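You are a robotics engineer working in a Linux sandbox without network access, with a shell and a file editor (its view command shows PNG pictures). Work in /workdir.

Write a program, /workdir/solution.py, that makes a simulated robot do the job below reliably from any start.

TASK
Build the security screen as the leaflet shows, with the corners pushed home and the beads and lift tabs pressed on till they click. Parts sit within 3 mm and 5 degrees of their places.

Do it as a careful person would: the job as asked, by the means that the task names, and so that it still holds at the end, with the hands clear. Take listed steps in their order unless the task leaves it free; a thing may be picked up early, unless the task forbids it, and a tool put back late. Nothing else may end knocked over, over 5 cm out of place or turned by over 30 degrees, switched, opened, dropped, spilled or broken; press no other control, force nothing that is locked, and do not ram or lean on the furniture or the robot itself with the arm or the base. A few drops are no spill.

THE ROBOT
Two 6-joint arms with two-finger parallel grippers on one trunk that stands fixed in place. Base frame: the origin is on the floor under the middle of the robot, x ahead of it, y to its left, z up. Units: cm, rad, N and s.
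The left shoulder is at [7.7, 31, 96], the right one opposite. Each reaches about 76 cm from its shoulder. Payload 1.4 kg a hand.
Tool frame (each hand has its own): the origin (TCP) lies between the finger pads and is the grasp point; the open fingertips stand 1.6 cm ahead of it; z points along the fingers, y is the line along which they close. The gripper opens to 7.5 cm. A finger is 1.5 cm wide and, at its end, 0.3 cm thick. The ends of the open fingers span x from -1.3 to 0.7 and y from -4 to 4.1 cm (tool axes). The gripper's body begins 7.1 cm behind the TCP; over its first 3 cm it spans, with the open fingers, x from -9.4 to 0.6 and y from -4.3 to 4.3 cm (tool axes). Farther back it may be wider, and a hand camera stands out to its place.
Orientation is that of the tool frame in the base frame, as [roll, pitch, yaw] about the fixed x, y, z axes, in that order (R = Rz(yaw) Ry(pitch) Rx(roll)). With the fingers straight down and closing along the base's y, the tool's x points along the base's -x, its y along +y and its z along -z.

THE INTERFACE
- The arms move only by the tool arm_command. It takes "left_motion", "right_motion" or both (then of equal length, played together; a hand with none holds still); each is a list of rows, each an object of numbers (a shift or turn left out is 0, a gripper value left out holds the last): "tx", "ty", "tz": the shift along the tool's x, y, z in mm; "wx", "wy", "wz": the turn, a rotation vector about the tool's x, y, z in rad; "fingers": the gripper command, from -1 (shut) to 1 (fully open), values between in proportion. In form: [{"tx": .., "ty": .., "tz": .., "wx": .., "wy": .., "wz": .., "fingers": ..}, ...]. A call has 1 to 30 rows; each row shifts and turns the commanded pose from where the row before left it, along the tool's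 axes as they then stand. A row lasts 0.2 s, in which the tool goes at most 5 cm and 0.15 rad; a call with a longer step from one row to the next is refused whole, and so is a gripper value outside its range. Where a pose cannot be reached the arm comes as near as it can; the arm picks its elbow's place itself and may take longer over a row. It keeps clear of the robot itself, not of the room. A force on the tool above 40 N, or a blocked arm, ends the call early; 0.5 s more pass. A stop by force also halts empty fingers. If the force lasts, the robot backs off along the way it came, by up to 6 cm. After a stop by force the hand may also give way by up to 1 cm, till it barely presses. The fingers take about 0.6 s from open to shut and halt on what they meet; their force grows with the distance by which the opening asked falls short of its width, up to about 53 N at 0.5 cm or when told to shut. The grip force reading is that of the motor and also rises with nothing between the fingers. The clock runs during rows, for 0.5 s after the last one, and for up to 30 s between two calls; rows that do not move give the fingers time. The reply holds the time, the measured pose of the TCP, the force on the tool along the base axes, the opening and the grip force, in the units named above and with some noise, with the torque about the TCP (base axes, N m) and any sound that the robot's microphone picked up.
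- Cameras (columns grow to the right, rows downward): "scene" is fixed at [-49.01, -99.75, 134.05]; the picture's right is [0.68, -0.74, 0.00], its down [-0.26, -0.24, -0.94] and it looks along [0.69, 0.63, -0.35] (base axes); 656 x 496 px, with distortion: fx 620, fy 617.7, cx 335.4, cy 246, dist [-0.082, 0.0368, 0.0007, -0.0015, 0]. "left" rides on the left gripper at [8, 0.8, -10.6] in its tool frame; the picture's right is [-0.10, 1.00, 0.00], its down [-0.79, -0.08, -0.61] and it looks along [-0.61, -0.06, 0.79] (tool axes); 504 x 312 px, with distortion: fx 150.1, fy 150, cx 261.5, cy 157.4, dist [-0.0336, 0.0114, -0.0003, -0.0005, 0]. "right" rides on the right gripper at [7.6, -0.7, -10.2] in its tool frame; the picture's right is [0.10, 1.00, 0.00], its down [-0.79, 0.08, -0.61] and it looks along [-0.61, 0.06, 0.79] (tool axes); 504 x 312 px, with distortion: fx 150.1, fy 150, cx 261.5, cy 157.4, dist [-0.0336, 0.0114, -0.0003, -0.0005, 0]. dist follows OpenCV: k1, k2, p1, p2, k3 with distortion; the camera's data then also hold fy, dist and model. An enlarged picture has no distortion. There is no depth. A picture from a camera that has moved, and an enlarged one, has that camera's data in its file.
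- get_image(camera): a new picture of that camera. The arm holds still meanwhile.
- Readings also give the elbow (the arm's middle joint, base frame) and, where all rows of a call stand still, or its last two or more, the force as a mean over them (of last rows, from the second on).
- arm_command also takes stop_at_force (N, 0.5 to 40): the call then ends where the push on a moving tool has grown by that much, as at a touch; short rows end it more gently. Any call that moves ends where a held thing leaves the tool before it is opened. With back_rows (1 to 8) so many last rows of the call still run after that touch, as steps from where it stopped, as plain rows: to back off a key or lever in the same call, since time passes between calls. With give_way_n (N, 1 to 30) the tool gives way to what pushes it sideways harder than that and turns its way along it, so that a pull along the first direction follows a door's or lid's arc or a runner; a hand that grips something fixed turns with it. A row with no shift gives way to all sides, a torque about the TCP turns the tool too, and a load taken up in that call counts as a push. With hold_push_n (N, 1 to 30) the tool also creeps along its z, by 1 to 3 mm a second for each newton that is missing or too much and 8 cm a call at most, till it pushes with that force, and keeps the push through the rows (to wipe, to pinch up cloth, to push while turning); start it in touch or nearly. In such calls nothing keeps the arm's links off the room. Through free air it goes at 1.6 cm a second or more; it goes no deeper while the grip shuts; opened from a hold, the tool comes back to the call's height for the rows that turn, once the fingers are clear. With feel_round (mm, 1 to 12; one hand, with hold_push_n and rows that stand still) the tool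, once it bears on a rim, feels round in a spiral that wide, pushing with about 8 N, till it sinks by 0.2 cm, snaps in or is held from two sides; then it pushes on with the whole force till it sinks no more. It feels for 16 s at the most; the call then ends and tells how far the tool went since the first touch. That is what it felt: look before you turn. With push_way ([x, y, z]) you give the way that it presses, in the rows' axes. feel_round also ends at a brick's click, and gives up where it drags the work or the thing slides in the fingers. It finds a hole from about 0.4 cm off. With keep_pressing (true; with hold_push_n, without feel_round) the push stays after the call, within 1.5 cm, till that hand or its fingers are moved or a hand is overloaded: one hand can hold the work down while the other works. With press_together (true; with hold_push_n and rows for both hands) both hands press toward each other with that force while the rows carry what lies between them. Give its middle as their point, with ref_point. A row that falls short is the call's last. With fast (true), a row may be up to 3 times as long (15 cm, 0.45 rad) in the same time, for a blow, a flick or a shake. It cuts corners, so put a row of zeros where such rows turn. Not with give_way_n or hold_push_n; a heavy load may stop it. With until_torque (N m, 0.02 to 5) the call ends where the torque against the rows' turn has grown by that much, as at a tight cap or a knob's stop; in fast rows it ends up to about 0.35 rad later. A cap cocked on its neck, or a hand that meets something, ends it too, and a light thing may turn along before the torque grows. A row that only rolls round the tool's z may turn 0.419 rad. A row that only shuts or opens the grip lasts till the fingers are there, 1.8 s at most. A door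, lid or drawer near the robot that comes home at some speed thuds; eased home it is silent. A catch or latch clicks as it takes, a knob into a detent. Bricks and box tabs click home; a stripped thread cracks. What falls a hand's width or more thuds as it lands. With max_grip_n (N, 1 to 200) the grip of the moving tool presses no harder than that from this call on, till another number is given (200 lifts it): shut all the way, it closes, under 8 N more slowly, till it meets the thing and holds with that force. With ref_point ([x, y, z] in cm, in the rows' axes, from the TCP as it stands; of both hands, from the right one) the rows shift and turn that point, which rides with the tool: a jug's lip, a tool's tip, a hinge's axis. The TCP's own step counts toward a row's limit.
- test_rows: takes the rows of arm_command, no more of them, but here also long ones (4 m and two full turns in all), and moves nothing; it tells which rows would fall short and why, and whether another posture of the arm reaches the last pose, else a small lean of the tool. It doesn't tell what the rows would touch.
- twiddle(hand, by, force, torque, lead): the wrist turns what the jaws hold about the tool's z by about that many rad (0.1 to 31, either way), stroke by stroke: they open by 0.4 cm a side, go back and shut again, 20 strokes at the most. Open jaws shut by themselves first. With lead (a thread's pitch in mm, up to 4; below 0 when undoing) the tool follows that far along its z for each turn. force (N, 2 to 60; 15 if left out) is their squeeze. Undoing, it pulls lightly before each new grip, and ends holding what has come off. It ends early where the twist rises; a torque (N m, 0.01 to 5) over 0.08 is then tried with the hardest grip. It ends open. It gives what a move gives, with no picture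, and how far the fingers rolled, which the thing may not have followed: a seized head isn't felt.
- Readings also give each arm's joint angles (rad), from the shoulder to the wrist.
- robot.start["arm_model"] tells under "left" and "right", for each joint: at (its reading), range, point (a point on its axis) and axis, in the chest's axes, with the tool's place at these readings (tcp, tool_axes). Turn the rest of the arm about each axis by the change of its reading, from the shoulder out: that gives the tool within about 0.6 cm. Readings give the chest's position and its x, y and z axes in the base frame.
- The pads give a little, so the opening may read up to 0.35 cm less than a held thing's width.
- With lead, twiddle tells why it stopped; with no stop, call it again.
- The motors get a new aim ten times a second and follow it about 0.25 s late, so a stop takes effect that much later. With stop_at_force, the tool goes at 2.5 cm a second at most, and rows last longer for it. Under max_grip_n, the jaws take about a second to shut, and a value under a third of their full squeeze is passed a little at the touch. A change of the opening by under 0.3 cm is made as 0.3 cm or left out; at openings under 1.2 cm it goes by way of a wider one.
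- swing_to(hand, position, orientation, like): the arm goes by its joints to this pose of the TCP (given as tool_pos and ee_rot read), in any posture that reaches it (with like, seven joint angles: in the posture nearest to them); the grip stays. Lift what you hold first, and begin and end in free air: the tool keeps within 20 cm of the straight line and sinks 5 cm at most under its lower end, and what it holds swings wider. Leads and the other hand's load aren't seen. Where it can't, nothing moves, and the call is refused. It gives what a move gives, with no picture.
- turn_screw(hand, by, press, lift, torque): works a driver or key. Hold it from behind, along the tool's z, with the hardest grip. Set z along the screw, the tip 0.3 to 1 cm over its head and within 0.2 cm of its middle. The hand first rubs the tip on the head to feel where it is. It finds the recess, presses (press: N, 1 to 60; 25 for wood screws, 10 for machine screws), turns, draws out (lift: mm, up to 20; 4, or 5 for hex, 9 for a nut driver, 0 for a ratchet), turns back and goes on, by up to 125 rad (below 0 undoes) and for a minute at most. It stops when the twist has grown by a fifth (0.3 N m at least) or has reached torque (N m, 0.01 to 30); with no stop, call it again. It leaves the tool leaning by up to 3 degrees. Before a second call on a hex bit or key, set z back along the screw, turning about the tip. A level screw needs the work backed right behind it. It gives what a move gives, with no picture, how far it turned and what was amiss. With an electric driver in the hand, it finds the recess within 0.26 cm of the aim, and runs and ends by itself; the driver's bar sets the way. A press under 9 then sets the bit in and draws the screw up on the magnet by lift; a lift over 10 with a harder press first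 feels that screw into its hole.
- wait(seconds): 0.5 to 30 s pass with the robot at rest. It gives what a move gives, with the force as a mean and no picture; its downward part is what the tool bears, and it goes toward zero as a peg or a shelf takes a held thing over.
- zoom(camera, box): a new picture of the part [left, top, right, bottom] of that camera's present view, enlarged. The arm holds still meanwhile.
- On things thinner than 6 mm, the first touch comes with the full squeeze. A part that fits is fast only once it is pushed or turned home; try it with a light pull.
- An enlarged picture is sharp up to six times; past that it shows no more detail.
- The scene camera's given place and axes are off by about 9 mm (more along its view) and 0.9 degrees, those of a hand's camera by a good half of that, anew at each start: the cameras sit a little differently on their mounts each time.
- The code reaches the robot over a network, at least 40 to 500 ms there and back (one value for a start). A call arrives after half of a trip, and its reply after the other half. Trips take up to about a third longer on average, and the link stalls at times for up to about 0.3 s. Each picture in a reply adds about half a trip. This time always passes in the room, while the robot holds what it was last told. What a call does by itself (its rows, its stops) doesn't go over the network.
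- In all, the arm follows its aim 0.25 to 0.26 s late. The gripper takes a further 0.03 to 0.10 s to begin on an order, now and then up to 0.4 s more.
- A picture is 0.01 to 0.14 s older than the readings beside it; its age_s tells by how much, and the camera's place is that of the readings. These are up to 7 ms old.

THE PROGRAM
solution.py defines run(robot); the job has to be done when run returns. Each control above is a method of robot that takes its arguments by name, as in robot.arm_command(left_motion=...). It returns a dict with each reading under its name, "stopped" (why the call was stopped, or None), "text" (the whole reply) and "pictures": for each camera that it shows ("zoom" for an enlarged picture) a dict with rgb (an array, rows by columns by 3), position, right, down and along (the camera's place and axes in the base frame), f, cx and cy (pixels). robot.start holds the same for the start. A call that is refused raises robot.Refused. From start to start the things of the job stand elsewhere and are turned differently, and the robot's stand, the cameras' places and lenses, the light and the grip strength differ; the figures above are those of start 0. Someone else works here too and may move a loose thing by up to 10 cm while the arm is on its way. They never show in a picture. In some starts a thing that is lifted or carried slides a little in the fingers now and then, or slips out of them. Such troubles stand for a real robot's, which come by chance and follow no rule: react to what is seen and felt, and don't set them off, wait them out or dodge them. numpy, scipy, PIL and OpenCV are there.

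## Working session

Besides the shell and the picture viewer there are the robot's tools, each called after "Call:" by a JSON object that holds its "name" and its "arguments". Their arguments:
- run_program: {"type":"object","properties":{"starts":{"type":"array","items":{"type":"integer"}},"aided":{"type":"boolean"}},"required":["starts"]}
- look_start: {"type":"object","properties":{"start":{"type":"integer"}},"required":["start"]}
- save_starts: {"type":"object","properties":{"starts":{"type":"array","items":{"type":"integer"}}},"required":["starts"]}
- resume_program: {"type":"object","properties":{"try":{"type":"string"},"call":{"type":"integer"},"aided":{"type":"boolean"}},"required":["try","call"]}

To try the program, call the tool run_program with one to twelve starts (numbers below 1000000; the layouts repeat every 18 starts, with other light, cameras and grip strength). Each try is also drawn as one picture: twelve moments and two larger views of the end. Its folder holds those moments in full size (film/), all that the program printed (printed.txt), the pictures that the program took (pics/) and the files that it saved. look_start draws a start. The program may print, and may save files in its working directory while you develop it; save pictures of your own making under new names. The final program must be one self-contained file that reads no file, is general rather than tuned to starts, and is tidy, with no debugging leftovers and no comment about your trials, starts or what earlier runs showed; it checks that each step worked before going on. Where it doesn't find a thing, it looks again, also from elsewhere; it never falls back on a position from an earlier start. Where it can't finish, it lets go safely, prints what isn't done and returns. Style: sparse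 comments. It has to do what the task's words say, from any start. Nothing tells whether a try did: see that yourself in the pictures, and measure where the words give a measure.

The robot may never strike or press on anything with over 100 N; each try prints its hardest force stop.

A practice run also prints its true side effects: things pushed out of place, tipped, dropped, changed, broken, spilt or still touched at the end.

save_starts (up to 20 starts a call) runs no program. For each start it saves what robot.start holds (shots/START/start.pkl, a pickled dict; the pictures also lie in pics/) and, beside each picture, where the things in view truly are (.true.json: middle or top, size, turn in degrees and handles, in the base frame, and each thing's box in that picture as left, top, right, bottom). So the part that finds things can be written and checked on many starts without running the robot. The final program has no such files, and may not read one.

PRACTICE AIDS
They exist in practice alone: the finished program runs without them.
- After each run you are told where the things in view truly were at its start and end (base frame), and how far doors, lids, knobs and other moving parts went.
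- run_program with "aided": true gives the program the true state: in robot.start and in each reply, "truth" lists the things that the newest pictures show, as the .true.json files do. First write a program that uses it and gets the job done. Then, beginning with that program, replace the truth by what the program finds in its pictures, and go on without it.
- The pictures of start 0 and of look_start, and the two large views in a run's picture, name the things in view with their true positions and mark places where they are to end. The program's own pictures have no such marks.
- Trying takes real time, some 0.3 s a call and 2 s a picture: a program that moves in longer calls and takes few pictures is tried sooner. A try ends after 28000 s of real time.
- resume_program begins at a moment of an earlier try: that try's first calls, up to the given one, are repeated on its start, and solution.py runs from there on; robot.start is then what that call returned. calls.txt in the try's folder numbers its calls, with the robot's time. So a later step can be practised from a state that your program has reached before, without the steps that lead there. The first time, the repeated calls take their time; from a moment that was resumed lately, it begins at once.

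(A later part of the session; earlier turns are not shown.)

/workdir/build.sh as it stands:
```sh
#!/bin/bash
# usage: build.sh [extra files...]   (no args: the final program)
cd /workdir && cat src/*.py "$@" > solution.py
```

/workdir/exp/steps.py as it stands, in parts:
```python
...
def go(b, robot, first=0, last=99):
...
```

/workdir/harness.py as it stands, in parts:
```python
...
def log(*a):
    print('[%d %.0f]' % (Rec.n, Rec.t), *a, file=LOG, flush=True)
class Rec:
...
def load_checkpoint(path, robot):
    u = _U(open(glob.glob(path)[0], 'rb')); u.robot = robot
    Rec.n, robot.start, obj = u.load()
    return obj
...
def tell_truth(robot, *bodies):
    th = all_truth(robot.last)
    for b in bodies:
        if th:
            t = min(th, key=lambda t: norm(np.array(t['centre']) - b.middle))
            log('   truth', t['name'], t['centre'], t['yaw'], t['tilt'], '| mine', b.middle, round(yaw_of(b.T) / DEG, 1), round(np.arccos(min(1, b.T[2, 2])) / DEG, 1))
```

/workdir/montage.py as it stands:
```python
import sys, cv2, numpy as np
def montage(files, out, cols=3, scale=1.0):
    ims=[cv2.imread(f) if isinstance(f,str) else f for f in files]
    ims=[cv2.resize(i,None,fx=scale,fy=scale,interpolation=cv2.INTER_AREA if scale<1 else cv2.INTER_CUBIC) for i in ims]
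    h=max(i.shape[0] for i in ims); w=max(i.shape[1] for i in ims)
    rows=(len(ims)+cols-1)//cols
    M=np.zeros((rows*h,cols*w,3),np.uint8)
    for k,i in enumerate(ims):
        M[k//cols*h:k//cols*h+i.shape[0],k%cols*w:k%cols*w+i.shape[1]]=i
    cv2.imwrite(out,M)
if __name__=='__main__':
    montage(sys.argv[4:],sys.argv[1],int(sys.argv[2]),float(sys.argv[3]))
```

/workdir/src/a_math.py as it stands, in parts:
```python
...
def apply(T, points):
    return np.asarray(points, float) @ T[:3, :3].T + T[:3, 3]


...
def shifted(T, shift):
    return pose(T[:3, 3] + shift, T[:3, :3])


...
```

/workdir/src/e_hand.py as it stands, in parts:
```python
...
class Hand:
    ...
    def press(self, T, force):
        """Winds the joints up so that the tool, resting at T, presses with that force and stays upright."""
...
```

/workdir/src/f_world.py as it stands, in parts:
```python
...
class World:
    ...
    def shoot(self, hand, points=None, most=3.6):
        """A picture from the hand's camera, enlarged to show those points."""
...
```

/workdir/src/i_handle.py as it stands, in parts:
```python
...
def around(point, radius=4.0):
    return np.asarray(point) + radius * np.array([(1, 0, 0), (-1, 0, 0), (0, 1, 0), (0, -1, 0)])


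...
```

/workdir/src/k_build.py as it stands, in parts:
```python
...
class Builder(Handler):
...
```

```bash
cd /workdir && cat src/k_build.py harness.py dev.py
```

```text
# ---------------------------------------------------------------- the screen

# Places of the parts in the screen's own axes: x along the studded rail, y towards the top rail.
WIDE, TALL = LONG / 2 + SHOULDER, SHORT / 2 + SHOULDER
SEATS = {
    "bottom rail": ("studded rail", flat(0, -TALL, 0)),
    "top rail": ("top rail", flat(0, TALL, PI)),
    "left rail": ("short rail", flat(-WIDE, 0, -PI / 2)),
    "right rail": ("short rail", flat(WIDE, 0, PI / 2)),
    "bottom left corner": ("corner", flat(-WIDE, -TALL, 0)),
    "bottom right corner": ("corner", flat(WIDE, -TALL, PI / 2)),
    "top right corner": ("corner", flat(WIDE, TALL, PI)),
    "top left corner": ("corner", flat(-WIDE, TALL, -PI / 2)),
    "mesh": ("mesh", flat(0, 0, 0, LEDGE)),
    "left bead": ("short bead", flat(1.6 - WIDE, 0, -PI / 2, 0.45)),
    "right bead": ("short bead", flat(WIDE - 1.6, 0, PI / 2, 0.45)),
    "bottom bead": ("brown bead", flat(0, 1.6 - TALL, 0, 0.45)),
    "top bead": ("black bead", flat(0, TALL - 1.6, PI, 0.45)),
    "left tab": ("tab", flat(-STUD, -TALL, 0, HEIGHT)),
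    "right tab": ("tab", flat(STUD, -TALL, 0, HEIGHT)),
}
RUN_UP = TANG + 0.9


class Builder(Handler):
    def __init__(self, world):
        super().__init__(world)
        self.parts = {seat: world.named(SEATS[seat][0])[0] for seat in ("bottom rail", "top rail")}
        self.reserved = [((-17, 7), (18, 38), 2.5), ((-8, 7), (8, 45), 2), ((0, -22), (24, 22), 1.5)]

    def screen(self, seat="bottom rail"):
        """The screen's axes, as the part in that seat has them."""
        return self.parts[seat].T @ inv(SEATS[seat][1])

    def spare(self, seat, near):
        loose = [b for b in self.world.named(SEATS[seat][0]) if b not in self.parts.values()]
        return min(loose, key=lambda b: cKDTree(near[:, :2]).query(b.middle[:2])[0])

    def station(self, heel, way, along=None):
        """The screen's axes when a push along way drives heel against the fence's left end, or its far side."""
        stop = flat(0, 9.5, -PI / 2) if along is None else flat(1.1, along, PI)
        return self.bench @ stop @ inv(flat(*heel[:2], np.arctan2(way[1], way[0])))

    def work_area(self, seat, onto, way, screen):
        """Places covered by a group lying at that station and by the part that is pushed onto it."""
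        dots = [self.footprint(self.parts[onto], screen @ SEATS[onto][1])]
        for gap in (0, RUN_UP + 0.5):
            T = screen @ shifted(SEATS[seat][1], -gap * way)
            dots.append(self.footprint(self.parts[seat], T) if seat in self.parts
                        else apply(T, SHAPES[SEATS[seat][0]].dots)[:, :2])
        return np.vstack(dots)

    def back_up(self, seat, onto, way, stations):
        """Lays a group against the fence, at whichever station needs the least moved."""
        base = self.parts[onto]

        def there(screen):
            miss = between(base.T, screen @ SEATS[onto][1])
            return norm(miss[:2]) < 0.6 and miss[:3] @ screen[:3, :3] @ way < 0.3 and norm(miss[3:]) < 2 * DEG

        def work(screen):
            blocking = self.in_the_way(self.work_area(seat, onto, way, screen), 2.6, [base])
            return (sum(20 if b.name in ("stand", "mesh", "leaflet") else 1 for b in blocking) + (not there(screen))
                    + 0.04 * norm((screen @ SEATS[seat][1])[:3, 3] - self.world.left.chain.base))

        screen = min(stations, key=work)
        area = self.work_area(seat, onto, way, screen)
        self.clear(area, [base])
        if not there(screen):
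            hand, goal = self.take(base, [screen @ SEATS[onto][1]])
            self.put(hand, goal, 0.6 * screen[:3, :3] @ way)
        if not there(screen):
            raise Failed("the %s does not lie against the fence" % onto)
        return area

    def fit_corner(self, seat, onto):
        rail, place = SEATS[onto][1], SEATS[seat][1]
        way = unit(rail[:3, 3] - place[:3, 3])
        reach = LONG / 2 if len(self.world.group(self.parts[onto])) == 1 else WIDE + 1
        corner = self.spare(seat, self.back_up(seat, onto, way, [self.station(rail[:3, 3] + reach * way, way)]))
        free_tang = X_AXIS if place[:3, 1] @ way > 0.5 else Y_AXIS
        self.push_on(corner, seat, onto, way, corner_grips(corner, free_tang))

    def fit_side(self, seat):
        way, heel = -Y_AXIS, np.array([SEATS[seat][1][0, 3], -TALL - 1])
        stations = [self.station(heel, way, along) for along in (-7, -3.5, 0, 3.5, 7)]
        stations += [self.station(heel, way)] * (seat == "left rail")
        rail = self.spare(seat, self.back_up(seat, "bottom rail", way, stations))
        mouth = SEATS[seat][1][:3, 0] @ way
        grips = [g for place in (0, 2, 4) for g in rail_grips(rail, mouth * place, 0.1 * (place - 2) ** 2)]
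        self.push_on(rail, seat, "bottom rail", way, grips)

    def fit_top(self):
        way, rail = -Y_AXIS, self.parts["top rail"]
        self.back_up("top rail", "bottom rail", way, [self.station(np.array([-0.4, -TALL - 1]), way)])
        self.push_on(rail, "top rail", "bottom rail", way, rail_grips(rail, 0))

    def push_on(self, part, seat, onto, way, grips):
        """Slides a part along the table onto a group that lies against the fence, and pushes it home."""
        world, hand, base = self.world, self.world.left, self.parts[onto]

        def at(gap):
            return self.screen(onto) @ shifted(SEATS[seat][1], -gap * way)

        def gap():
            return between(part.T, at(0))[:3] @ ahead

        ahead = self.screen(onto)[:3, :3] @ way
        for grip in grips:
            tool = at(0) @ grip.rel
            grip.cost += 0.6 * max(0, 24 - hand.strength(tool, ahead)) - 0.5 * tool[:3, 0] @ ahead
        self.take(part, [at(RUN_UP)], self.usable(hand, grips, at(0), world.group(part)), [hand])
        world.doubt(base, 0.2, 0.02)
        self.bring(hand, at(RUN_UP), others=[base])
        self.lower(hand, at(RUN_UP))
        width = hand.width
        hand.set_width(width + 0.5)
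        world.let_go(hand)
        self.close_on(hand, part, width + 0.1)
        joints = self.joints_between(part, base, at(0))
        self.watch(part, base, joints)
        hand.settle(at(TANG + 0.5) @ inv(part.rel), 0.08, 3)
        self.watch(part, base, joints)
        trim = between(hand.reading_for(hand.T), hand.command)
        for limit in (15, 22, 28):
            self.drive(hand, at(0) @ inv(part.rel), ahead, min(limit + 7 * (len(joints) - 1), 30), trim)
            self.watch(part, base, joints)
            if gap() < 0.09:
                break
        else:
            raise Failed("the %s did not go home" % seat)
        hand.set_width(width + 1.0)
        hand.held, self.parts[seat] = None, part
        world.join(part, base, inv(SEATS[onto][1]) @ SEATS[seat][1])
        hand.line(raised(hand.T), 1.2)
        world.doubt(base, 0.2, 0.02)
        self.inspect(hand, [base], around(joints[0], 5))

    def joints_between(self, part, base, home):
        """Where the tangs of one group meet the tubes of the other, with the part at home."""
        move = home @ inv(part.T)
        mine = [(b, move @ b.T) for b in self.world.group(part)]
        theirs = [(b, b.T) for b in self.world.group(base)]

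        def ends(placed):
            return np.vstack([apply(T, SHOULDER * np.eye(3)[:2] if b.name == "corner" else
                                    np.outer([-1, 1], X_AXIS) * b.shape.points[:, 0].max()) for b, T in placed])

        return [end + 0.7 * UP for end in ends(mine) if norm(ends(theirs) - end).min() < 0.5]

    def watch(self, part, base, joints):
        self.world.doubt(base, 0.15, 0.015)
        self.world.doubt(part, 0.08, 0.008)
        self.inspect(self.world.left, [part, base], *[around(joint, 5) for joint in joints])

    def drive(self, hand, home, ahead, limit, trim):
        """Moves the tool along a line to home; where it sticks, the push grows up to the limit."""
        force, last = 0.0, np.inf
        for _ in range(30):
            miss = between(hand.T, home)
            gap = miss[:3] @ ahead
            if force >= limit:
                break
            if gap < 0.5 or last - gap < 0.1:
                force = min(limit, force + (1.5 if gap > 1.3 else 3.5))
            if gap > 1.6 and force > 6:
                hand.press(shifted(hand.T, -1.0 * ahead), 0 * ahead)
                raise Failed("the tang did not enter")
            trim = np.clip(trim + 0.6 * (miss - np.r_[gap * ahead, 0, 0, 0]), -TRIM, TRIM)
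            last = gap
            hand.press(nudged(shifted(home, -max(gap - (0.3 if gap > 1.6 else 0.5), -1) * ahead), trim), force * ahead)
        hand.press(hand.T, 0.4 * force * ahead)
        hand.press(hand.T, 0.5 * ahead)


TRIM = np.array([0.6, 0.6, 0.5, 0.04, 0.04, 0.04])

# ---- practice harness (not part of the final program)
import pickle, os, glob, time, sys, traceback
np.set_printoptions(precision=2, suppress=True, linewidth=170)
LOG = open('log.txt', 'a') if not globals().get('OFFLINE') else sys.stdout
def log(*a):
    print('[%d %.0f]' % (Rec.n, Rec.t), *a, file=LOG, flush=True)
class Rec:
    n = 0; t = 0
    def __init__(s, robot):
        s.robot, s.start, s.Refused = robot, robot.start, robot.Refused
        s.file = open('rec.pkl', 'wb'); s.put('start', {}, robot.start)
    def put(s, name, k, r):
        r = dict(r); r['pictures'] = {c: dict(p, rgb=cv2.imencode('.png', p['rgb'], [cv2.IMWRITE_PNG_COMPRESSION, 1])[1]) for c, p in r.get('pictures', {}).items()}
        pickle.dump((name, k, r), s.file); s.file.flush()
    def __getattr__(s, name):
        if name.startswith('__'): raise AttributeError(name)
        def call(**k):
            Rec.n += 1
            r = getattr(s.robot, name)(**k); s.put(name, k, r); s.last = r
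            Rec.t = r.get('time_s', Rec.t)
            extra = [l for l in r['text'].split('\n') if l.strip() and not l.startswith(('left_', 'right_', 'time_s', 'chest', 'pictures', 'stops so')) and 'joints allow' not in l]
            if (r['stopped'] or extra) and name != 'zoom': log('  reply:', r['stopped'], extra)
            return r
        return call
class _P(pickle.Pickler):
    def persistent_id(s, o):
        if isinstance(o, Rec): return ('robot', None)
        if isinstance(o, type) and o.__name__ in globals() and globals()[o.__name__] is o and o.__module__ == Rec.__module__: return ('class', o.__name__)
        if isinstance(o, Shape):
            for k, v in SHAPES.items():
                if v is o: return ('shape', k)
class _U(pickle.Unpickler):
    def persistent_load(s, i):
        return s.robot if i[0] == 'robot' else globals()[i[1]] if i[0] == 'class' else SHAPES[i[1]]
def checkpoint(name, obj, robot):
    os.makedirs('ck', exist_ok=True)
    with open('ck/%04d_%s.pkl' % (Rec.n, name), 'wb') as f: _P(f).dump((Rec.n, robot.start, obj))
def load_checkpoint(path, robot):
    u = _U(open(glob.glob(path)[0], 'rb')); u.robot = robot
    Rec.n, robot.start, obj = u.load()
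    return obj
def overlay(pic, cam, bodies, screens=(), scale=2, col=(0, 0, 255)):
    im = cv2.resize(np.clip(pic.rgb[..., ::-1], 0, 255).astype(np.uint8), None, fx=scale, fy=scale, interpolation=cv2.INTER_CUBIC)
    bodies = [b for b in bodies if len(b.shape.edges)]
    if not bodies: return im
    own, local, owner, _ = segments(pic, cam, bodies, 6)
    px = pic.pixels(local); k = (local[..., 2] > 2).all(1) & pic.shows(px, -5).all(1); px, local = px[k], local[k]
    d, _ = trace(cam, pic.rays(px).reshape(-1, 3), bodies + list(screens), -0.01)
    k = (d.reshape(-1, 2) > local[..., 2]).all(1)
    for a, b in ((px[k] + 0.5) * scale - 0.5) * 16:
        cv2.line(im, tuple(map(int, a)), tuple(map(int, b)), col, 1, cv2.LINE_AA, 4)
    return im
def snap(world, hand, tag=''):
    os.makedirs('ov', exist_ok=True)
    for i, p in enumerate(world.pictures):
        cv2.imwrite('ov/%04d_%s_%d.jpg' % (Rec.n, tag, i), overlay(p, hand.camera, world.bodies, world.screens(hand)))
def truth_bodies(things):
    B = []; nl = 0
    for t in things:
        x, y, _ = t['centre']; T = flat(x, y, t['yaw'] * DEG, 74); n = t['name']
        if 'rail' in n: B.append(Body({'stu': 'studded rail', 'pla': 'top rail', 'sho': 'short rail'}[n[:3]], T @ flat(0, -0.6, 0)))
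        elif 'corner' in n: B.append(Body('corner', T @ flat(-1.7, -1.7, 0)))
        elif 'short' in n: B.append(Body('short bead', T))
        elif 'long' in n: B.append(Body(['brown bead', 'black bead'][nl], T)); nl += 1
        elif 'tab' in n: B.append(Body('tab', T @ pose((0, 1, 0.8), rot((PI / 2, 0, 0)))))
        elif 'stand' in n: B.append(Body('stand', T @ flat(0, 0, PI / 2)))
        elif 'mesh' in n: B.append(Body('mesh', flat(x, y, t['yaw'] * DEG, 82.95) @ pose((0, 0.1, 0), rot((PI / 2, 0, 0)))))
    return B
def all_truth(reply):
    th = {}
    def walk(o):
        if isinstance(o, dict) and 'centre' in o: th[(o['name'], tuple(o['centre']))] = o
        elif isinstance(o, dict): [walk(v) for v in o.values()]
        elif isinstance(o, list): [walk(v) for v in o]
    walk(reply.get('truth', []))
    return list(th.values())
def tell_truth(robot, *bodies):
    th = all_truth(robot.last)
    for b in bodies:
        if th:
            t = min(th, key=lambda t: norm(np.array(t['centre']) - b.middle))
            log('   truth', t['name'], t['centre'], t['yaw'], t['tilt'], '| mine', b.middle, round(yaw_of(b.T) / DEG, 1), round(np.arccos(min(1, b.T[2, 2])) / DEG, 1))
import glob,os
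OFFLINE=True
for _f in sorted(glob.glob('/workdir/src/*.py'))+['/workdir/harness.py']: exec(compile(open(_f).read(),_f,'exec'))
import json,sys,pickle,time
from montage import montage
def truth_things(s):
    th={}
    for c in ['scene','left','right']:
        for t in json.load(open(f'/workdir/shots/{s}/pics/000_{c}.true.json'))['things']: th[(t['name'],tuple(t['centre']))]=t
    return list(th.values())
class Fake:
    def __init__(s,n): s.start=pickle.load(open(f'/workdir/shots/{n}/start.pkl','rb'))
def records(run):
    f=open(glob.glob(f'/workdir/runs/{run}*/rec.pkl')[0],'rb'); out=[]
    while True:
        try: out.append(pickle.load(f))
        except Exception: return out
def decoded(r):
    return dict(r,pictures={c:dict(p,rgb=cv2.imdecode(p['rgb'],1)) for c,p in r['pictures'].items()})
COL={WHITE:(230,230,230),GREY:(140,140,140),BLACK:(20,20,20),BROWN:(30,70,140),BLUE:(220,90,30),WOOD:(70,150,200),MESH:(60,60,60),UNKNOWN:(200,100,200)}
def topview(bodies,k=6,hands=(),label=''):
    im=np.full((int(75*k),int(140*k),3),(85,120,80),np.uint8)
    px=lambda p:(np.c_[70-p[:,1],85-p[:,0]]*k).astype(np.int32)
    for v in range(10,90,10): cv2.line(im,*map(tuple,px(np.array([[v,-70],[v,70]])).tolist()),(100,135,95)); cv2.putText(im,str(v),(0,int((85-v)*k)),0,0.35,(255,255,255))
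    for v in range(-60,70,10): cv2.line(im,*map(tuple,px(np.array([[10,v],[85,v]])).tolist()),(100,135,95)); cv2.putText(im,str(v),(int((70-v)*k),10),0,0.35,(255,255,255))
    for b in sorted(bodies,key=lambda b:b.points[:,2].max()):
        for s in b.shape.solids:
            h=cv2.convexHull(px(apply(b.T,s.points))); cv2.fillPoly(im,[h],COL[b.paint]); cv2.polylines(im,[h],True,(0,0,0))
    for h in hands:
        for b in arm_balls(h,h.true_q[None],h.T[None])[0]: cv2.circle(im,tuple(px(b[None])[0].tolist()),int(b[3]*k),(0,200,255))
    cv2.putText(im,label,(30,30),0,0.6,(255,255,255))
    return im
```

```bash
cd /workdir && cat exp/trace.py exp/e1.py exp/e4.py exp/e5.py mock.py; ls runs; ls start0/pics
```

```text
import functools
def _fmt(a):
    if isinstance(a, Body): return '<%s %s>' % (a.name, a.middle[:2].round(1))
    if isinstance(a, Hand): return a.side
    if isinstance(a, Grip): return 'grip(w%.1f c%.1f at %s tilt %.0f)' % (a.width, a.cost, a.rel[:3, 3].round(1), np.arcsin(-a.rel[2, 0]) / DEG)
    if isinstance(a, np.ndarray): return 'T(%s yaw %.0f)' % (a[:3, 3].round(1), yaw_of(a) / DEG) if a.shape == (4, 4) else str(a) if a.size < 7 else '..'
    if isinstance(a, (list, tuple)): return '[%s]' % ','.join(map(_fmt, a)) if len(a) < 4 else '[..%d]' % len(a)
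    if isinstance(a, float): return '%.2f' % a
    return str(a)
def traced(cls, *names):
    for n in names:
        def wrap_(f, n=n):
            @functools.wraps(f)
            def g(self, *a, **k):
                log(n, *map(_fmt, a)); return f(self, *a, **k)
            return g
        if hasattr(cls, n): setattr(cls, n, wrap_(getattr(cls, n)))
def after(cls, n):
    def deco(h):
        f = getattr(cls, n)
        def g(self, *a, **k):
            r = f(self, *a, **k); h(self, r, *a, **k); return r
        setattr(cls, n, g)
    return deco
D6 = np.array([1, 1, 1, 57.3, 57.3, 57.3])
traced(Builder, 'pick', 'put', 'relay', 'push_on', 'uncover', 'drive', 'rake', 'recover', 'stand_up')
_fit = World.fit
def fit(self, hand, pictures, *a, **k):
    before = {b: b.T for b in self.bodies if b.root is b}; T = hand.T
    r = _fit(self, hand, pictures, *a, **k)
    if not a and not k:
        log('   fit', hand.side, between(T, hand.T) * D6, *['%s %s' % (b.name, between(t, b.T) * D6) for b, t in before.items() if norm(between(t, b.T) * [1, 1, 1, 6, 6, 6]) > 0.1])
        if not globals().get('OFFLINE'): snap(self, hand, hand.side[0])
    return r
World.fit = fit
@after(World, 'agreement')
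def _(self, r, hand, pictures, bodies, *a, **k):
    if sys._getframe(2).f_code.co_name == 'inspect': log('   agree', bodies[0].root.name, '%.2f %.0f' % r[:2])
@after(Hand, 'settle')
def _(self, r, T, *a, **k): log('   settle', between(T, self.T) * D6, 'push', self.push)
@after(Hand, 'press')
def _(self, r, T, force, *a, **k):
    L = sys._getframe(2).f_locals
    log('   press %.1f' % norm(force), 'off', between(L.get('home', T), self.T) * D6, 'push', self.push, 'w %.2f' % self.width)
@after(Builder, 'watch')
def _(self, r, part, base, *a):
    L = sys._getframe(2).f_locals
    if 'at' in L: log('   watch off', between(L['at'](0), part.T) * D6)
    tell_truth(self.world.robot, part, base)

def all_truth(robot):
    th = {}
    def walk(o):
        if isinstance(o, dict) and 'centre' in o: th[(o['name'], tuple(o['centre']))] = o
        elif isinstance(o, dict): [walk(v) for v in o.values()]
        elif isinstance(o, list): [walk(v) for v in o]
    walk(robot.start['truth'])
    return list(th.values())

def run(robot):
    robot = Rec(robot)
    w = World(robot); p = Planner(w)
    truth = truth_bodies(all_truth(robot)) + [Body('fence', flat(35.31, 1.98, -PI / 2, 74))]
    for b in truth:
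        c = w.add(Body(b.name, b.rel)); w.doubt(c, 0.5, 0.03)
    for h in w.hands:
        w.calibrate_camera(h); log(h.side, h.error[MOUNT])
    for h in w.hands:
        for k, (x, y, z, head, tilt) in enumerate([(30, 28, 97, 0, 0), (30, 20, 97, -0.5, 0.5), (42, 10, 96, -0.8, 0.3), (45, 18, 96, 0.5, 0.2), (45, 5, 84, -1.4, 0.0), (55, 5, 82, -0.4, 0.4)]):
            T = pose((x, y * h.out, z), facing(head * h.out, tilt))
            t = time.process_time()
            try: p.travel(h, T)
            except Failed as e: log(e); continue
            t1 = time.process_time()
            before = h.T
            w.look(h); snap(w, h, 'survey')
            log(h.side, k, 'cpu %.1f %.1f' % (t1 - t, time.process_time() - t1), 'miss', between(T, before), 'corr', between(before, h.T), w.agreement(h, w.pictures, w.bodies))
        log(h.error)
        p.park(h)
    for a, b in zip(truth, w.bodies): log(a.name, between(a.T, b.T))
    checkpoint('survey', (w, p), robot)

def refind(b):
    w = b.world
    for h in w.hands:
        if h.held:
            if h.width > 0.3: h.line(resting(h.held, h.held.T) @ inv(h.held.rel))
            h.set_width(h.width + 1); w.let_go(h)
        if h.T[2, 3] < 78: h.line(raised(h.T))
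    truth = truth_bodies([t for t in all_truth(w.robot.get_image(camera='scene'))])
    for body in w.bodies:
        same = [t for t in truth if t.name == body.name]
        if body.parent is None and same and min(norm(t.middle - body.middle) for t in same) > 0.6:
            new = [t for t in same if min(norm(t.middle - o.middle) for o in w.named(body.name)) > 0.6]
            if new: log('REFOUND', _fmt(body), _fmt(new[0])); body.rel = new[0].T; w.doubt(body, 0.3, 0.03)

def steps(b):
    return [(b.fit_corner, 'bottom left corner', 'bottom rail'), (b.fit_corner, 'bottom right corner', 'bottom rail'), (b.fit_side, 'left rail'), (b.fit_side, 'right rail'),
            (b.fit_corner, 'top left corner', 'top rail'), (b.fit_corner, 'top right corner', 'top rail'), (b.fit_top,)]

def go(b, robot, first=0, last=99):
    for i, (f, *a) in list(enumerate(steps(b)))[first:last]:
        for attempt in range(3):
            log('=== STEP', i, f.__name__, a, 'cpu %.0f' % time.process_time())
            try:
                f(*a); break
            except Failed as e:
                log('FAILED', e); print('FAILED', i, e); refind(b)
        else: return
        checkpoint('s%d' % (i + 1), b, robot)

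def run(robot):
    robot = Rec(robot)
    w, p = load_checkpoint('/workdir/runs/008*/ck/0040*', robot)
    for h in w.hands: h.bend, h.out_of_step = np.zeros(6), False
    go(Builder(w), robot)

def run(robot):
    robot = Rec(robot)
    b = load_checkpoint('/workdir/runs/013*/ck/*s3*', robot); w = b.world; L = w.left
    part, base = b.parts['left rail'], b.parts['bottom rail']
    part.rel, part.parent = part.T, None
    ahead = np.array([0, -1.0, 0])
    gs = [g for g in rail_grips(part, 1.0) if (part.T @ g.rel)[:3, 0] @ ahead > 0]
    b.pick(L, part, min(gs, key=lambda g: g.cost), 0)
    T = L.T
    def show(tag):
        w.pictures = [w.shoot(L, around(apply(part.T, (7.3, 0.5, 0.7)), 2), 5)]
        cv2.imwrite('j_%04d_%s.png' % (Rec.n, tag), w.pictures[0].rgb[..., ::-1]); w.shoot(L); tell_truth(robot, part, b.parts['bottom left corner'], base)
    show('start')
    for top in (10, 20, 28, 34):
        for f in np.linspace(3, top, 5):
            try: L.press(T, f * ahead)
            except Failed as e: log(e); return
        log(robot.last['left_ft_force']); show('push%d' % top)
        L.press(T, 0.4 * top * ahead); L.press(T, 0.5 * ahead)
        L.line(shifted(T, -1.2 * ahead), 0.3); show('pull%d' % top)
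        L.line(T, 0.3)
"""Kinematic stand-in for planning tests: no pictures, no contacts."""
exec(open('/workdir/dev.py').read())
class Mock:
    Refused=RuntimeError
    def __init__(s,start):
        s.start=s.last=start; s.T={}; s.w={'left':7.5,'right':7.5}; s.stop=0
        s.ch={k:Chain(start['arm_model'][k],np.array(start['chest position'])) for k in s.w}
        for k in s.w: s.T[k]=pose(start[k+'_tool_pos'],Rotation.from_euler('xyz',start[k+'_ee_rot']).as_matrix())
    def arm_command(s,**a):
        r=dict(stopped=None,text=''); Rec.n+=1
        for k in s.w:
            for row in a.get(k+'_motion',[]):
                t,v=np.array([row['tx'],row['ty'],row['tz']])/10,np.array([row['wx'],row['wy'],row['wz']])
                assert norm(t)<=5 and norm(v)<=0.15,(t,v)
                s.T[k]=s.T[k]@pose(t,rot(v)); Rec.t+=0.2
                if s.ch[k].inverse(s.T[k])[1]<0: log('OUT OF REACH',s.ch[k].inverse(s.T[k]))
                if 'fingers' in row: s.w[k]=(row['fingers']+1)*3.75 or s.stop
            q=np.zeros(7); c=s.ch[k]; q[c.used]=(c.inverse(s.T[k])[0]-c.zero)*c.sign
            r.update({k+'_tool_pos':s.T[k][:3,3],k+'_ee_rot':Rotation.from_matrix(s.T[k][:3,:3]).as_euler('xyz'),k+'_joint angles':q,k+'_width':s.w[k]})
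        Rec.t+=0.8
        return r
def _look(self,hand,*a,wide=True,**k): self.pictures=[]; Mock.pics+=len(a)+wide
Mock.pics=0
World.look=_look
World.agreement=lambda *a,**k:(1,10)
_close=Handler.close_on
def _c(self,hand,body,width,*a,**k): self.world.robot.stop=width-0.08; return _close(self,hand,body,width,*a,**k)
Handler.close_on=_c
def _drive(self,hand,home,ahead,*a): log('   strength %.0f'%hand.strength(home,ahead)); hand.line(home)
Builder.drive=_drive
exec(open('/workdir/exp/trace.py').read())
Hand.settle=lambda s,T,*a,**k:(s.line(T),0)[1]
def make(n,fence):
    r=Mock(Fake(n).start); w=World(r)
    for b in truth_bodies(truth_things(n))+[Body('fence',flat(*fence,-PI/2,74))]: w.add(b)
    return Builder(w)
002_start0
003_start1
004_start1
005_start0
005_start1
005_start4
006_start1
007_start12
008_start4
009_start4
010_start4
011_start4
012_start4
013_start4
014_start4
000_left.json
000_left.png
000_right.json
000_right.png
000_scene.json
000_scene.png
```

View /workdir/start0/pics/000_scene.png

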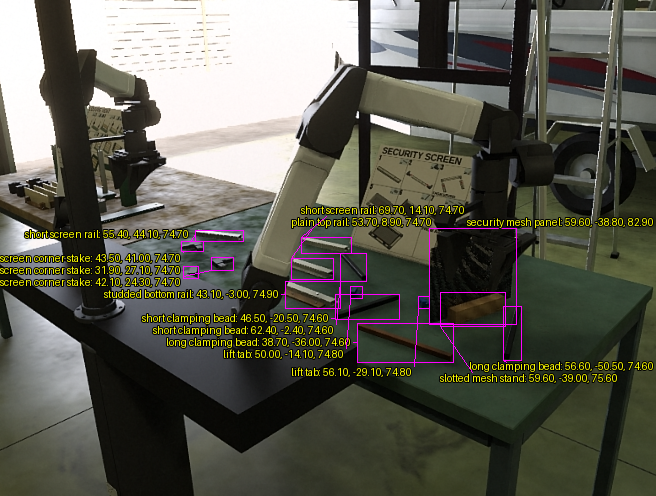

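```bash
cd /workdir && cat > exp/e6.py <<'EOF'

_drive0 = Builder.drive
def _drive(self, hand, home, ahead, limit, trim):
    w = self.world; robot = w.robot; part = hand.held; base = self.parts['bottom rail']
    def show(tag):
        p = w.shoot(hand, around(apply(hand.T, (0, 0, 1)) + 2.2 * ahead, 3), 5)
        cv2.imwrite('j_%04d_%s.png' % (Rec.n, tag), p.rgb[..., ::-1]); w.shoot(hand); log(tag); tell_truth(robot, part, base)
    for top in (5, 12, 19, 26, 33):
        _drive0(self, hand, home, ahead, top, trim)
        show('push%d' % top)
        T = hand.T
        hand.press(shifted(T, -1.0 * ahead), 0 * ahead); show('pull%d' % top)
    raise SystemError
Builder.drive = _drive

def run(robot):
    robot = Rec(robot)
    w, p = load_checkpoint('/workdir/runs/008*/ck/0040*', robot)
    for h in w.hands: h.bend, h.out_of_step = np.zeros(6), False
    b = Builder(w)
    try: go(b, robot, 0, 1)
    except SystemError: pass
EOF
sed -n '1,/^def run/p' exp/e4.py | sed '$d' > exp/steps.py
./build.sh harness.py exp/trace.py exp/steps.py exp/e6.py; cat runs/013*/printed.txt | tail -30
```

```text
FAILED 0 the top rail is not where it was
FAILED 3 the studded rail is not where it was
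FAILED 3 the studded rail is not where it was
FAILED 3 the studded rail is not where it was
```

Call:
{"name": "resume_program", "arguments": {"try": "runs/008_start4", "call": 40, "aided": true}}

```text
start 4: the program ran to its end; ended at 266 s after 212 calls; force stops 0; side effects: none; picture: runs/015_start4/film.png
truly, at the start (base frame, cm): studded bottom rail middle [57.4, 5.3, 74.9], turned -80.0 degrees; plain top rail middle [42.3, 12.0, 74.7], turned 95.0 degrees; security mesh panel middle [45.6, -35.8, 82.9], turned -9.0 degrees; short screen rail middle [32.7, 13.4, 74.7], turned -120.0 degrees; short screen rail middle [65.2, 26.5, 74.7], turned -15.0 degrees; screen corner stake middle [28.3, 29.3, 74.7], turned -77.0 degrees; screen corner stake middle [63.7, 38.2, 74.7], turned -67.0 degrees; screen corner stake middle [40.3, 40.8, 74.7], turned -11.0 degrees; screen corner stake middle [48.5, 53.7, 74.7], turned 74.0 degrees; short clamping bead middle [57.0, -17.7, 74.6], turned -4.0 degrees; short clamping bead middle [33.7, -13.2, 74.6], turned 27.0 degrees; long clamping bead middle [42.9, -27.2, 74.6], turned -5.0 degrees; long clamping bead middle [26.6, -36.9, 74.6], turned 89.0 degrees; lift tab middle [30.5, -35.6, 74.8], turned 92.0 degrees; lift tab middle [45.1, -5.9, 74.8], turned -119.0 degrees; slotted mesh stand middle [45.6, -36.0, 75.6], turned -99.0 degrees
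truly, at the end (base frame, cm): studded bottom rail middle [44.3, 47.8, 74.9], turned -53.0 degrees; plain top rail middle [60.3, 49.8, 74.7], turned -159.0 degrees; security mesh panel middle [45.6, -35.8, 82.9], turned -9.0 degrees; short screen rail middle [28.2, -0.4, 74.7], turned -90.0 degrees; short screen rail middle [65.2, 26.5, 74.7], turned -15.0 degrees; screen corner stake middle [38.3, 57.5, 74.7], turned -54.0 degrees; screen corner stake middle [63.7, 38.2, 74.7], turned -67.0 degrees; screen corner stake middle [30.1, 50.9, 74.7], turned 0.0 degrees; screen corner stake middle [48.5, 53.7, 74.7], turned 74.0 degrees; short clamping bead middle [57.0, -17.7, 74.6], turned -4.0 degrees; short clamping bead middle [33.7, -13.2, 74.6], turned 27.0 degrees; long clamping bead middle [42.9, -27.2, 74.6], turned -5.0 degrees; long clamping bead middle [26.6, -36.9, 74.6], turned 89.0 degrees; lift tab middle [30.5, -35.6, 74.8], turned 92.0 degrees; lift tab middle [45.1, -5.9, 74.8], turned -119.0 degrees; slotted mesh stand middle [45.6, -36.0, 75.6], turned -99.0 degrees
FAILED 0 the top rail is not where it was
[ WARN:0@108.419] global loadsave.cpp:1063 imwrite_ Unsupported depth image for selected encoder is fallbacked to CV_8U.
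FAILED 0 the left arm was stopped
FAILED 0 the corner is not where it was
```

```bash
cd /workdir && grep -v "^\[[0-9 ]*\]    fit" runs/015*/log.txt | awk '/push_on/{p=1} p' | cut -c1-190 | head -150; ls runs/015*/ | head -40
```

```text
[131 154] push_on <corner [28.3 29.2]> bottom left corner bottom rail [1. 0. 0.] [..20]
[131 154] pick left <corner [28.3 29.2]> grip(w5.4 c-0.5 at [-0.   1.7  1.8] tilt 0)
[134 161]    agree corner 0.84 35
[138 166]    settle [-0.06  0.01 -0.03 -0.03  0.13  0.28] push [ 0.11 -0.18 -0.69]
[145 171]    agree corner 0.84 30
[145 171]    agree studded rail 0.90 12
[147 174]    settle [-0.07 -0.04  0.07 -0.19  0.1  -0.  ] push [ 0.2  -0.02 -1.52]
[152 178]    agree corner 0.80 29
[152 178]    agree studded rail 0.91 16
[152 178]    watch off [ 0.06  3.13  0.03  0.03 -0.03 -0.09]
[152 178]    truth screen corner stake [37.1, 36.9, 74.7] -90.0 0 | mine [37.08 36.74 74.73] -89.8 0.0
[152 178]    truth studded bottom rail [36.0, 22.5, 74.9] -90.0 0 | mine [35.97 22.31 74.95] -89.7 0.0
[155 181]    settle [ 0.11  0.11  0.06  0.14 -0.37  0.03] push [ 0.15 -0.52 -2.45]
[157 181]    agree corner 0.80 28
[157 181]    agree studded rail 0.91 16
[157 181]    watch off [ 0.03  2.94  0.05  0.15 -0.32  0.05]
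[157 181]    truth screen corner stake [37.0, 36.7, 74.7] -89.0 0 | mine [37.1  36.49 74.75] -89.8 0.4
[157 181]    truth studded bottom rail [36.0, 22.5, 74.9] -90.0 0 | mine [36.   22.24 74.95] -89.8 0.0
[157 181] drive left T([37.  35.4 75.9] yaw -89) [ 0. -1. -0.] 5 [-0.37 -0.47 -0.3  -0.    0.02  0.  ]
[158 183]    press 0.0 off [-0.05  2.7   0.05  0.01 -0.04  0.05] push [ 0.01 -0.7  -2.77] w 5.29
[159 184]    press 0.0 off [ 0.05  2.49  0.03  0.12 -0.09  0.06] push [ 0.09 -0.83 -3.09] w 5.29
[160 184]    press 0.0 off [ 0.04  2.23  0.03 -0.01 -0.04  0.06] push [ 0.   -0.75 -2.88] w 5.29
[161 185]    press 0.0 off [ 0.05  2.02  0.01 -0.02 -0.04  0.29] push [ 0.07 -0.85 -3.38] w 5.29
[162 186]    press 0.0 off [ 0.    1.85  0.03 -0.03 -0.04  0.29] push [-0.02 -0.86 -3.31] w 5.29
[163 187]    press 0.0 off [ 0.07  1.71 -0.01 -0.03 -0.1   0.06] push [ 0.01 -0.85 -3.45] w 5.29
[164 188]    press 0.0 off [-0.07  1.34  0.   -0.05  0.19 -0.22] push [ 0.08 -0.78 -3.2 ] w 5.29
[165 189]    press 0.0 off [ 0.02  0.8   0.02  0.16 -0.09  0.02] push [-0.07 -0.8  -3.05] w 5.29
[166 190]    press 0.0 off [-0.01  0.33  0.03  0.13 -0.03 -0.04] push [ 0.02 -0.98 -3.41] w 5.29
[167 190]    press 3.5 off [-0.08 -0.23  0.05 -0.65  0.09 -0.18] push [ 0.09 -3.86 -3.91] w 5.29
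[168 192]    press 5.0 off [-0.06 -0.31  0.04  0.37 -0.13 -0.24] push [ 0.29 -6.03 -4.89] w 5.29
[169 193]    press 2.0 off [-0.09 -0.16  0.08  0.38 -0.01 -0.4 ] push [ 0.13 -1.99 -0.48] w 5.29
[170 194]    press 0.5 off [-0.14 -0.06  0.09  0.45 -0.32 -0.31] push [-0.22 -0.56 -0.11] w 5.29
[172 194] push5
[172 194]    truth screen corner stake [37.0, 33.6, 74.7] -90.0 1 | mine [36.93 33.49 74.78] -90.1 0.6
[172 194]    truth studded bottom rail [36.0, 22.3, 74.9] -90.0 0 | mine [36.   22.24 74.95] -89.8 0.0
[173 195]    press 0.0 off [-0.19  0.94  0.1   0.64 -0.42 -0.32] push [-0.06 -0.13  0.1 ] w 5.29
[175 195] pull5
[175 195]    truth screen corner stake [36.8, 34.6, 74.7] -90.0 1 | mine [36.87 34.5  74.78] -90.2 0.8
[175 195]    truth studded bottom rail [35.9, 22.7, 75.0] -89.0 0 | mine [36.   22.24 74.95] -89.8 0.0
[175 195] drive left T([37.  35.4 75.9] yaw -89) [ 0. -1. -0.] 12 [-0.37 -0.47 -0.3  -0.    0.02  0.  ]
[176 196]    press 0.0 off [-0.14  0.49  0.03  0.01  0.19  0.37] push [ 0.06 -1.11 -3.  ] w 5.29
[177 198]    press 3.5 off [-0.08 -0.21  0.04 -0.84  0.48  0.11] push [ 0.27 -3.73 -3.54] w 5.29
[178 199]    press 7.0 off [-0.02 -0.29  0.04  0.11  0.22 -0.1 ] push [ 0.72 -7.8  -4.92] w 5.29
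[179 200]    press 10.5 off [ 0.06 -0.26  0.06  0.5   0.   -0.32] push [  0.88 -11.39  -5.03] w 5.29
[180 200]    press 12.0 off [ 0.1  -0.27  0.08  0.62 -0.13 -0.36] push [  0.85 -13.08  -5.13] w 5.29
[181 202]    press 4.8 off [ 0.16 -0.2   0.09  0.5  -0.51 -0.64] push [-0.11 -4.36  0.04] w 5.29
[182 203]    press 0.5 off [ 0.14 -0.03  0.07  0.47 -0.72 -0.6 ] push [-0.13 -0.52 -0.14] w 5.29
[184 203] push12
[184 203]    truth screen corner stake [37.2, 33.6, 74.7] -90.0 1 | mine [37.2  33.52 74.75] -90.4 0.9
[184 203]    truth studded bottom rail [36.1, 22.3, 74.9] -90.0 0 | mine [36.   22.24 74.95] -89.8 0.0
[185 204]    press 0.0 off [ 0.01  1.06  0.06  0.44 -0.83 -0.51] push [-0.04 -0.03 -0.16] w 5.29
[187 204] pull12
[187 204]    truth screen corner stake [37.1, 34.7, 74.7] -90.0 1 | mine [37.07 34.61 74.75] -90.3 0.9
[187 204]    truth studded bottom rail [36.0, 22.3, 74.9] -90.0 0 | mine [36.   22.24 74.95] -89.8 0.0
[187 204] drive left T([37.  35.4 75.9] yaw -89) [ 0. -1. -0.] 19 [-0.37 -0.47 -0.3  -0.    0.02  0.  ]
[188 206]    press 0.0 off [0.01 0.61 0.03 0.12 0.03 0.59] push [-0.29 -0.94 -2.67] w 5.29
[189 207]    press 0.0 off [-0.01  0.28  0.03  0.11  0.2   0.26] push [-0.03 -1.11 -2.89] w 5.29
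[190 208]    press 3.5 off [-0.14 -0.23  0.04 -0.84  0.48  0.05] push [ 0.28 -3.87 -3.98] w 5.29
[191 209]    press 7.0 off [-0.08 -0.3   0.05  0.23  0.05 -0.04] push [ 0.41 -7.76 -4.37] w 5.29
[192 210]    press 10.5 off [-0.01 -0.29  0.04  0.5  -0.   -0.15] push [  0.52 -11.37  -4.47] w 5.29
[193 211]    press 14.0 off [ 0.12 -0.25  0.06  0.66 -0.17 -0.5 ] push [  0.57 -14.97  -4.65] w 5.29
[194 212]    press 17.5 off [ 0.18 -0.25  0.06  0.7  -0.24 -0.45] push [  0.56 -18.64  -4.89] w 5.29
[195 213]    press 19.0 off [ 0.23 -0.25  0.09  0.76 -0.38 -0.48] push [  0.51 -20.32  -4.81] w 5.29
[196 215]    press 7.6 off [ 0.15 -0.22  0.09  0.71 -0.44 -0.7 ] push [-0.   -7.14 -0.05] w 5.29
[197 216]    press 0.5 off [ 0.17 -0.1   0.1   0.7  -0.71 -0.59] push [-0.14 -0.51 -0.15] w 5.29
[199 216] push19
[199 216]    truth screen corner stake [37.2, 33.6, 74.7] -90.0 1 | mine [37.23 33.46 74.77] -90.4 1.0
[199 216]    truth studded bottom rail [36.1, 22.3, 74.9] -90.0 0 | mine [36.   22.24 74.95] -89.8 0.0
[200 218]    press 0.0 off [ 0.04  0.94  0.05  0.71 -0.82 -0.61] push [-0.16 -0.03  0.11] w 5.29
[202 218] pull19
[202 218]    truth screen corner stake [37.1, 34.6, 74.7] -90.0 1 | mine [37.11 34.5  74.73] -90.5 1.1
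[202 218]    truth studded bottom rail [36.0, 22.3, 74.9] -90.0 0 | mine [36.   22.24 74.95] -89.8 0.0
[202 218] drive left T([37.  35.4 75.9] yaw -89) [ 0. -1. -0.] 26 [-0.37 -0.47 -0.3  -0.    0.02  0.  ]
[203 219]    press 0.0 off [-0.09  0.47  0.04 -0.02  0.42  0.77] push [ 0.05 -0.97 -2.52] w 5.29
[204 220]    press 3.5 off [-0.05 -0.09  0.07 -0.78  0.37  0.39] push [ 0.23 -3.77 -3.53] w 5.29
[205 222]    press 7.0 off [-0.05 -0.26  0.08  0.4   0.05 -0.2 ] push [ 0.39 -7.85 -4.18] w 5.29
[206 223]    press 10.5 off [ 0.   -0.28  0.09  0.62 -0.11 -0.15] push [  0.59 -11.54  -4.85] w 5.29
[207 224]    press 14.0 off [ 0.08 -0.24  0.06  0.54 -0.06 -0.27] push [  0.72 -15.16  -5.02] w 5.29
[208 225]    press 17.5 off [ 0.09 -0.21  0.05  0.64 -0.12 -0.34] push [  0.69 -18.64  -4.8 ] w 5.29
[209 226]    press 21.0 off [ 0.12 -0.17  0.04  0.56 -0.2  -0.29] push [  0.68 -22.15  -4.78] w 5.29
[210 227]    press 24.5 off [ 0.24 -0.15  0.04  0.55 -0.27 -0.42] push [  0.56 -25.52  -4.43] w 5.29
[211 228]    press 26.0 off [ 0.   -0.22 -0.01  0.49 -0.01 -0.46] push [  0.54 -27.02  -3.85] w 5.29
[212 230]    press 10.4 off [ 0.15 -0.21  0.09  0.52 -0.39 -0.56] push [-0.1  -9.77 -0.42] w 5.29
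[213 232]    press 0.5 off [ 0.14 -0.17  0.12  0.46 -0.43 -0.59] push [ 0.01 -0.48 -0.19] w 5.29
[215 232] push26
[215 232]    truth screen corner stake [37.2, 33.6, 74.8] -90.0 0 | mine [37.2  33.38 74.81] -90.4 0.6
[215 232]    truth studded bottom rail [36.1, 22.3, 75.0] -90.0 0 | mine [36.   22.24 74.95] -89.8 0.0
[216 233]    press 0.0 off [ 0.03  0.91  0.09  0.47 -0.54 -0.44] push [-0.14  0.02  0.52] w 5.29
[218 233] pull26
[218 233]    truth screen corner stake [37.1, 34.5, 74.7] -90.0 0 | mine [37.09 34.46 74.77] -90.3 0.7
[218 233]    truth studded bottom rail [36.0, 22.8, 75.0] -90.0 0 | mine [36.   22.24 74.95] -89.8 0.0
[218 233] drive left T([37.  35.4 75.9] yaw -89) [ 0. -1. -0.] 33 [-0.37 -0.47 -0.3  -0.    0.02  0.  ]
[219 235]    press 0.0 off [ 0.02  0.55  0.02  0.18 -0.09  0.48] push [-0.1  -1.07 -2.82] w 5.29
[220 236]    press 0.0 off [0.02 0.13 0.02 0.11 0.08 0.37] push [ 0.05 -1.08 -3.06] w 5.29
[221 236]    press 3.5 off [ 0.   -0.25  0.06 -0.15 -0.    0.13] push [-0.02 -4.26 -3.25] w 5.29
[222 238]    press 7.0 off [ 0.01 -0.29  0.04  0.29  0.06 -0.1 ] push [ 0.29 -8.07 -4.2 ] w 5.29
[223 239]    press 10.5 off [ 0.05 -0.26  0.04  0.39 -0.12 -0.15] push [  0.35 -11.62  -4.19] w 5.29
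[224 240]    press 14.0 off [ 0.11 -0.26  0.06  0.54 -0.29 -0.21] push [  0.34 -15.22  -4.49] w 5.29
[225 241]    press 17.5 off [ 0.16 -0.26  0.09  0.64 -0.24 -0.22] push [  0.3  -18.65  -4.47] w 5.29
[226 242]    press 21.0 off [ 0.2  -0.23  0.04  0.62 -0.31 -0.41] push [  0.21 -22.08  -4.25] w 5.29
[227 243]    press 24.5 off [ 0.13 -0.26  0.01  0.54 -0.21 -0.36] push [  0.11 -25.54  -3.73] w 5.29
[228 244]    press 28.0 off [ 0.12 -0.23 -0.03  0.52 -0.04 -0.38] push [  0.09 -29.04  -3.53] w 5.29
[229 245]   reply: stopped in row 2 (left hand): the arm was blocked; the commanded pose is now the measured one ['stopped in row 2 (left hand): the arm was blocked; the commanded pose is no
[229 245] FAILED the left arm was stopped
[233 248]   reply: None ['taken']
[233 248] REFOUND <studded rail [36.  22.2]> <studded rail [36.1 21.3]>
[233 248] === STEP 0 fit_corner ['bottom left corner', 'bottom rail'] cpu 7
[233 248] relay <corner [37.2 32.6]> [[left,[..66]]] ..
[233 248] pick left <corner [37.2 32.6]> grip(w5.4 c0.0 at [0.  1.7 1.8] tilt 0)
[236 250]    agree corner 0.84 26
[241 255]    settle [-0.04 -0.08 -0.03  0.14  0.18 -0.13] push [ 0.05  0.21 -1.64]
[245 259] put left T([36.1 57.4 74. ] yaw -53)
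[248 262]    agree corner 0.14 30
[248 262] FAILED the corner is not where it was
[252 266]   reply: None ['taken']
[252 266] REFOUND <studded rail [36.1 21.1]> <studded rail [44.3 47.8]>
calls.txt
film
film.png
j_0171_push5.png
j_0174_pull5.png
j_0183_push12.png
j_0186_pull12.png
j_0198_push19.png
j_0201_pull19.png
j_0214_push26.png
j_0217_pull26.png
log.txt
ov
pics
printed.txt
rec.pkl
solution.py
```

```bash
cd /workdir && python montage.py v/a.png 2 1.5 runs/015*/j_0171* runs/015*/j_0198* runs/015*/j_0214* runs/015*/j_0217* && ls runs/015*/ov | tail -12 && grep -n "blocked" runs/015*/log.txt | cut -c1-600
```

```text
0141_l_0.jpg
0145_l_0.jpg
0145_l_1.jpg
0152_l_0.jpg
0152_l_1.jpg
0157_l_0.jpg
0157_l_1.jpg
0236_l_0.jpg
0236_l_1.jpg
0244_l_0.jpg
0248_l_0.jpg
0248_l_1.jpg
165:[229 245]   reply: stopped in row 2 (left hand): the arm was blocked; the commanded pose is now the measured one ['stopped in row 2 (left hand): the arm was blocked; the commanded pose is now the measured one']
```

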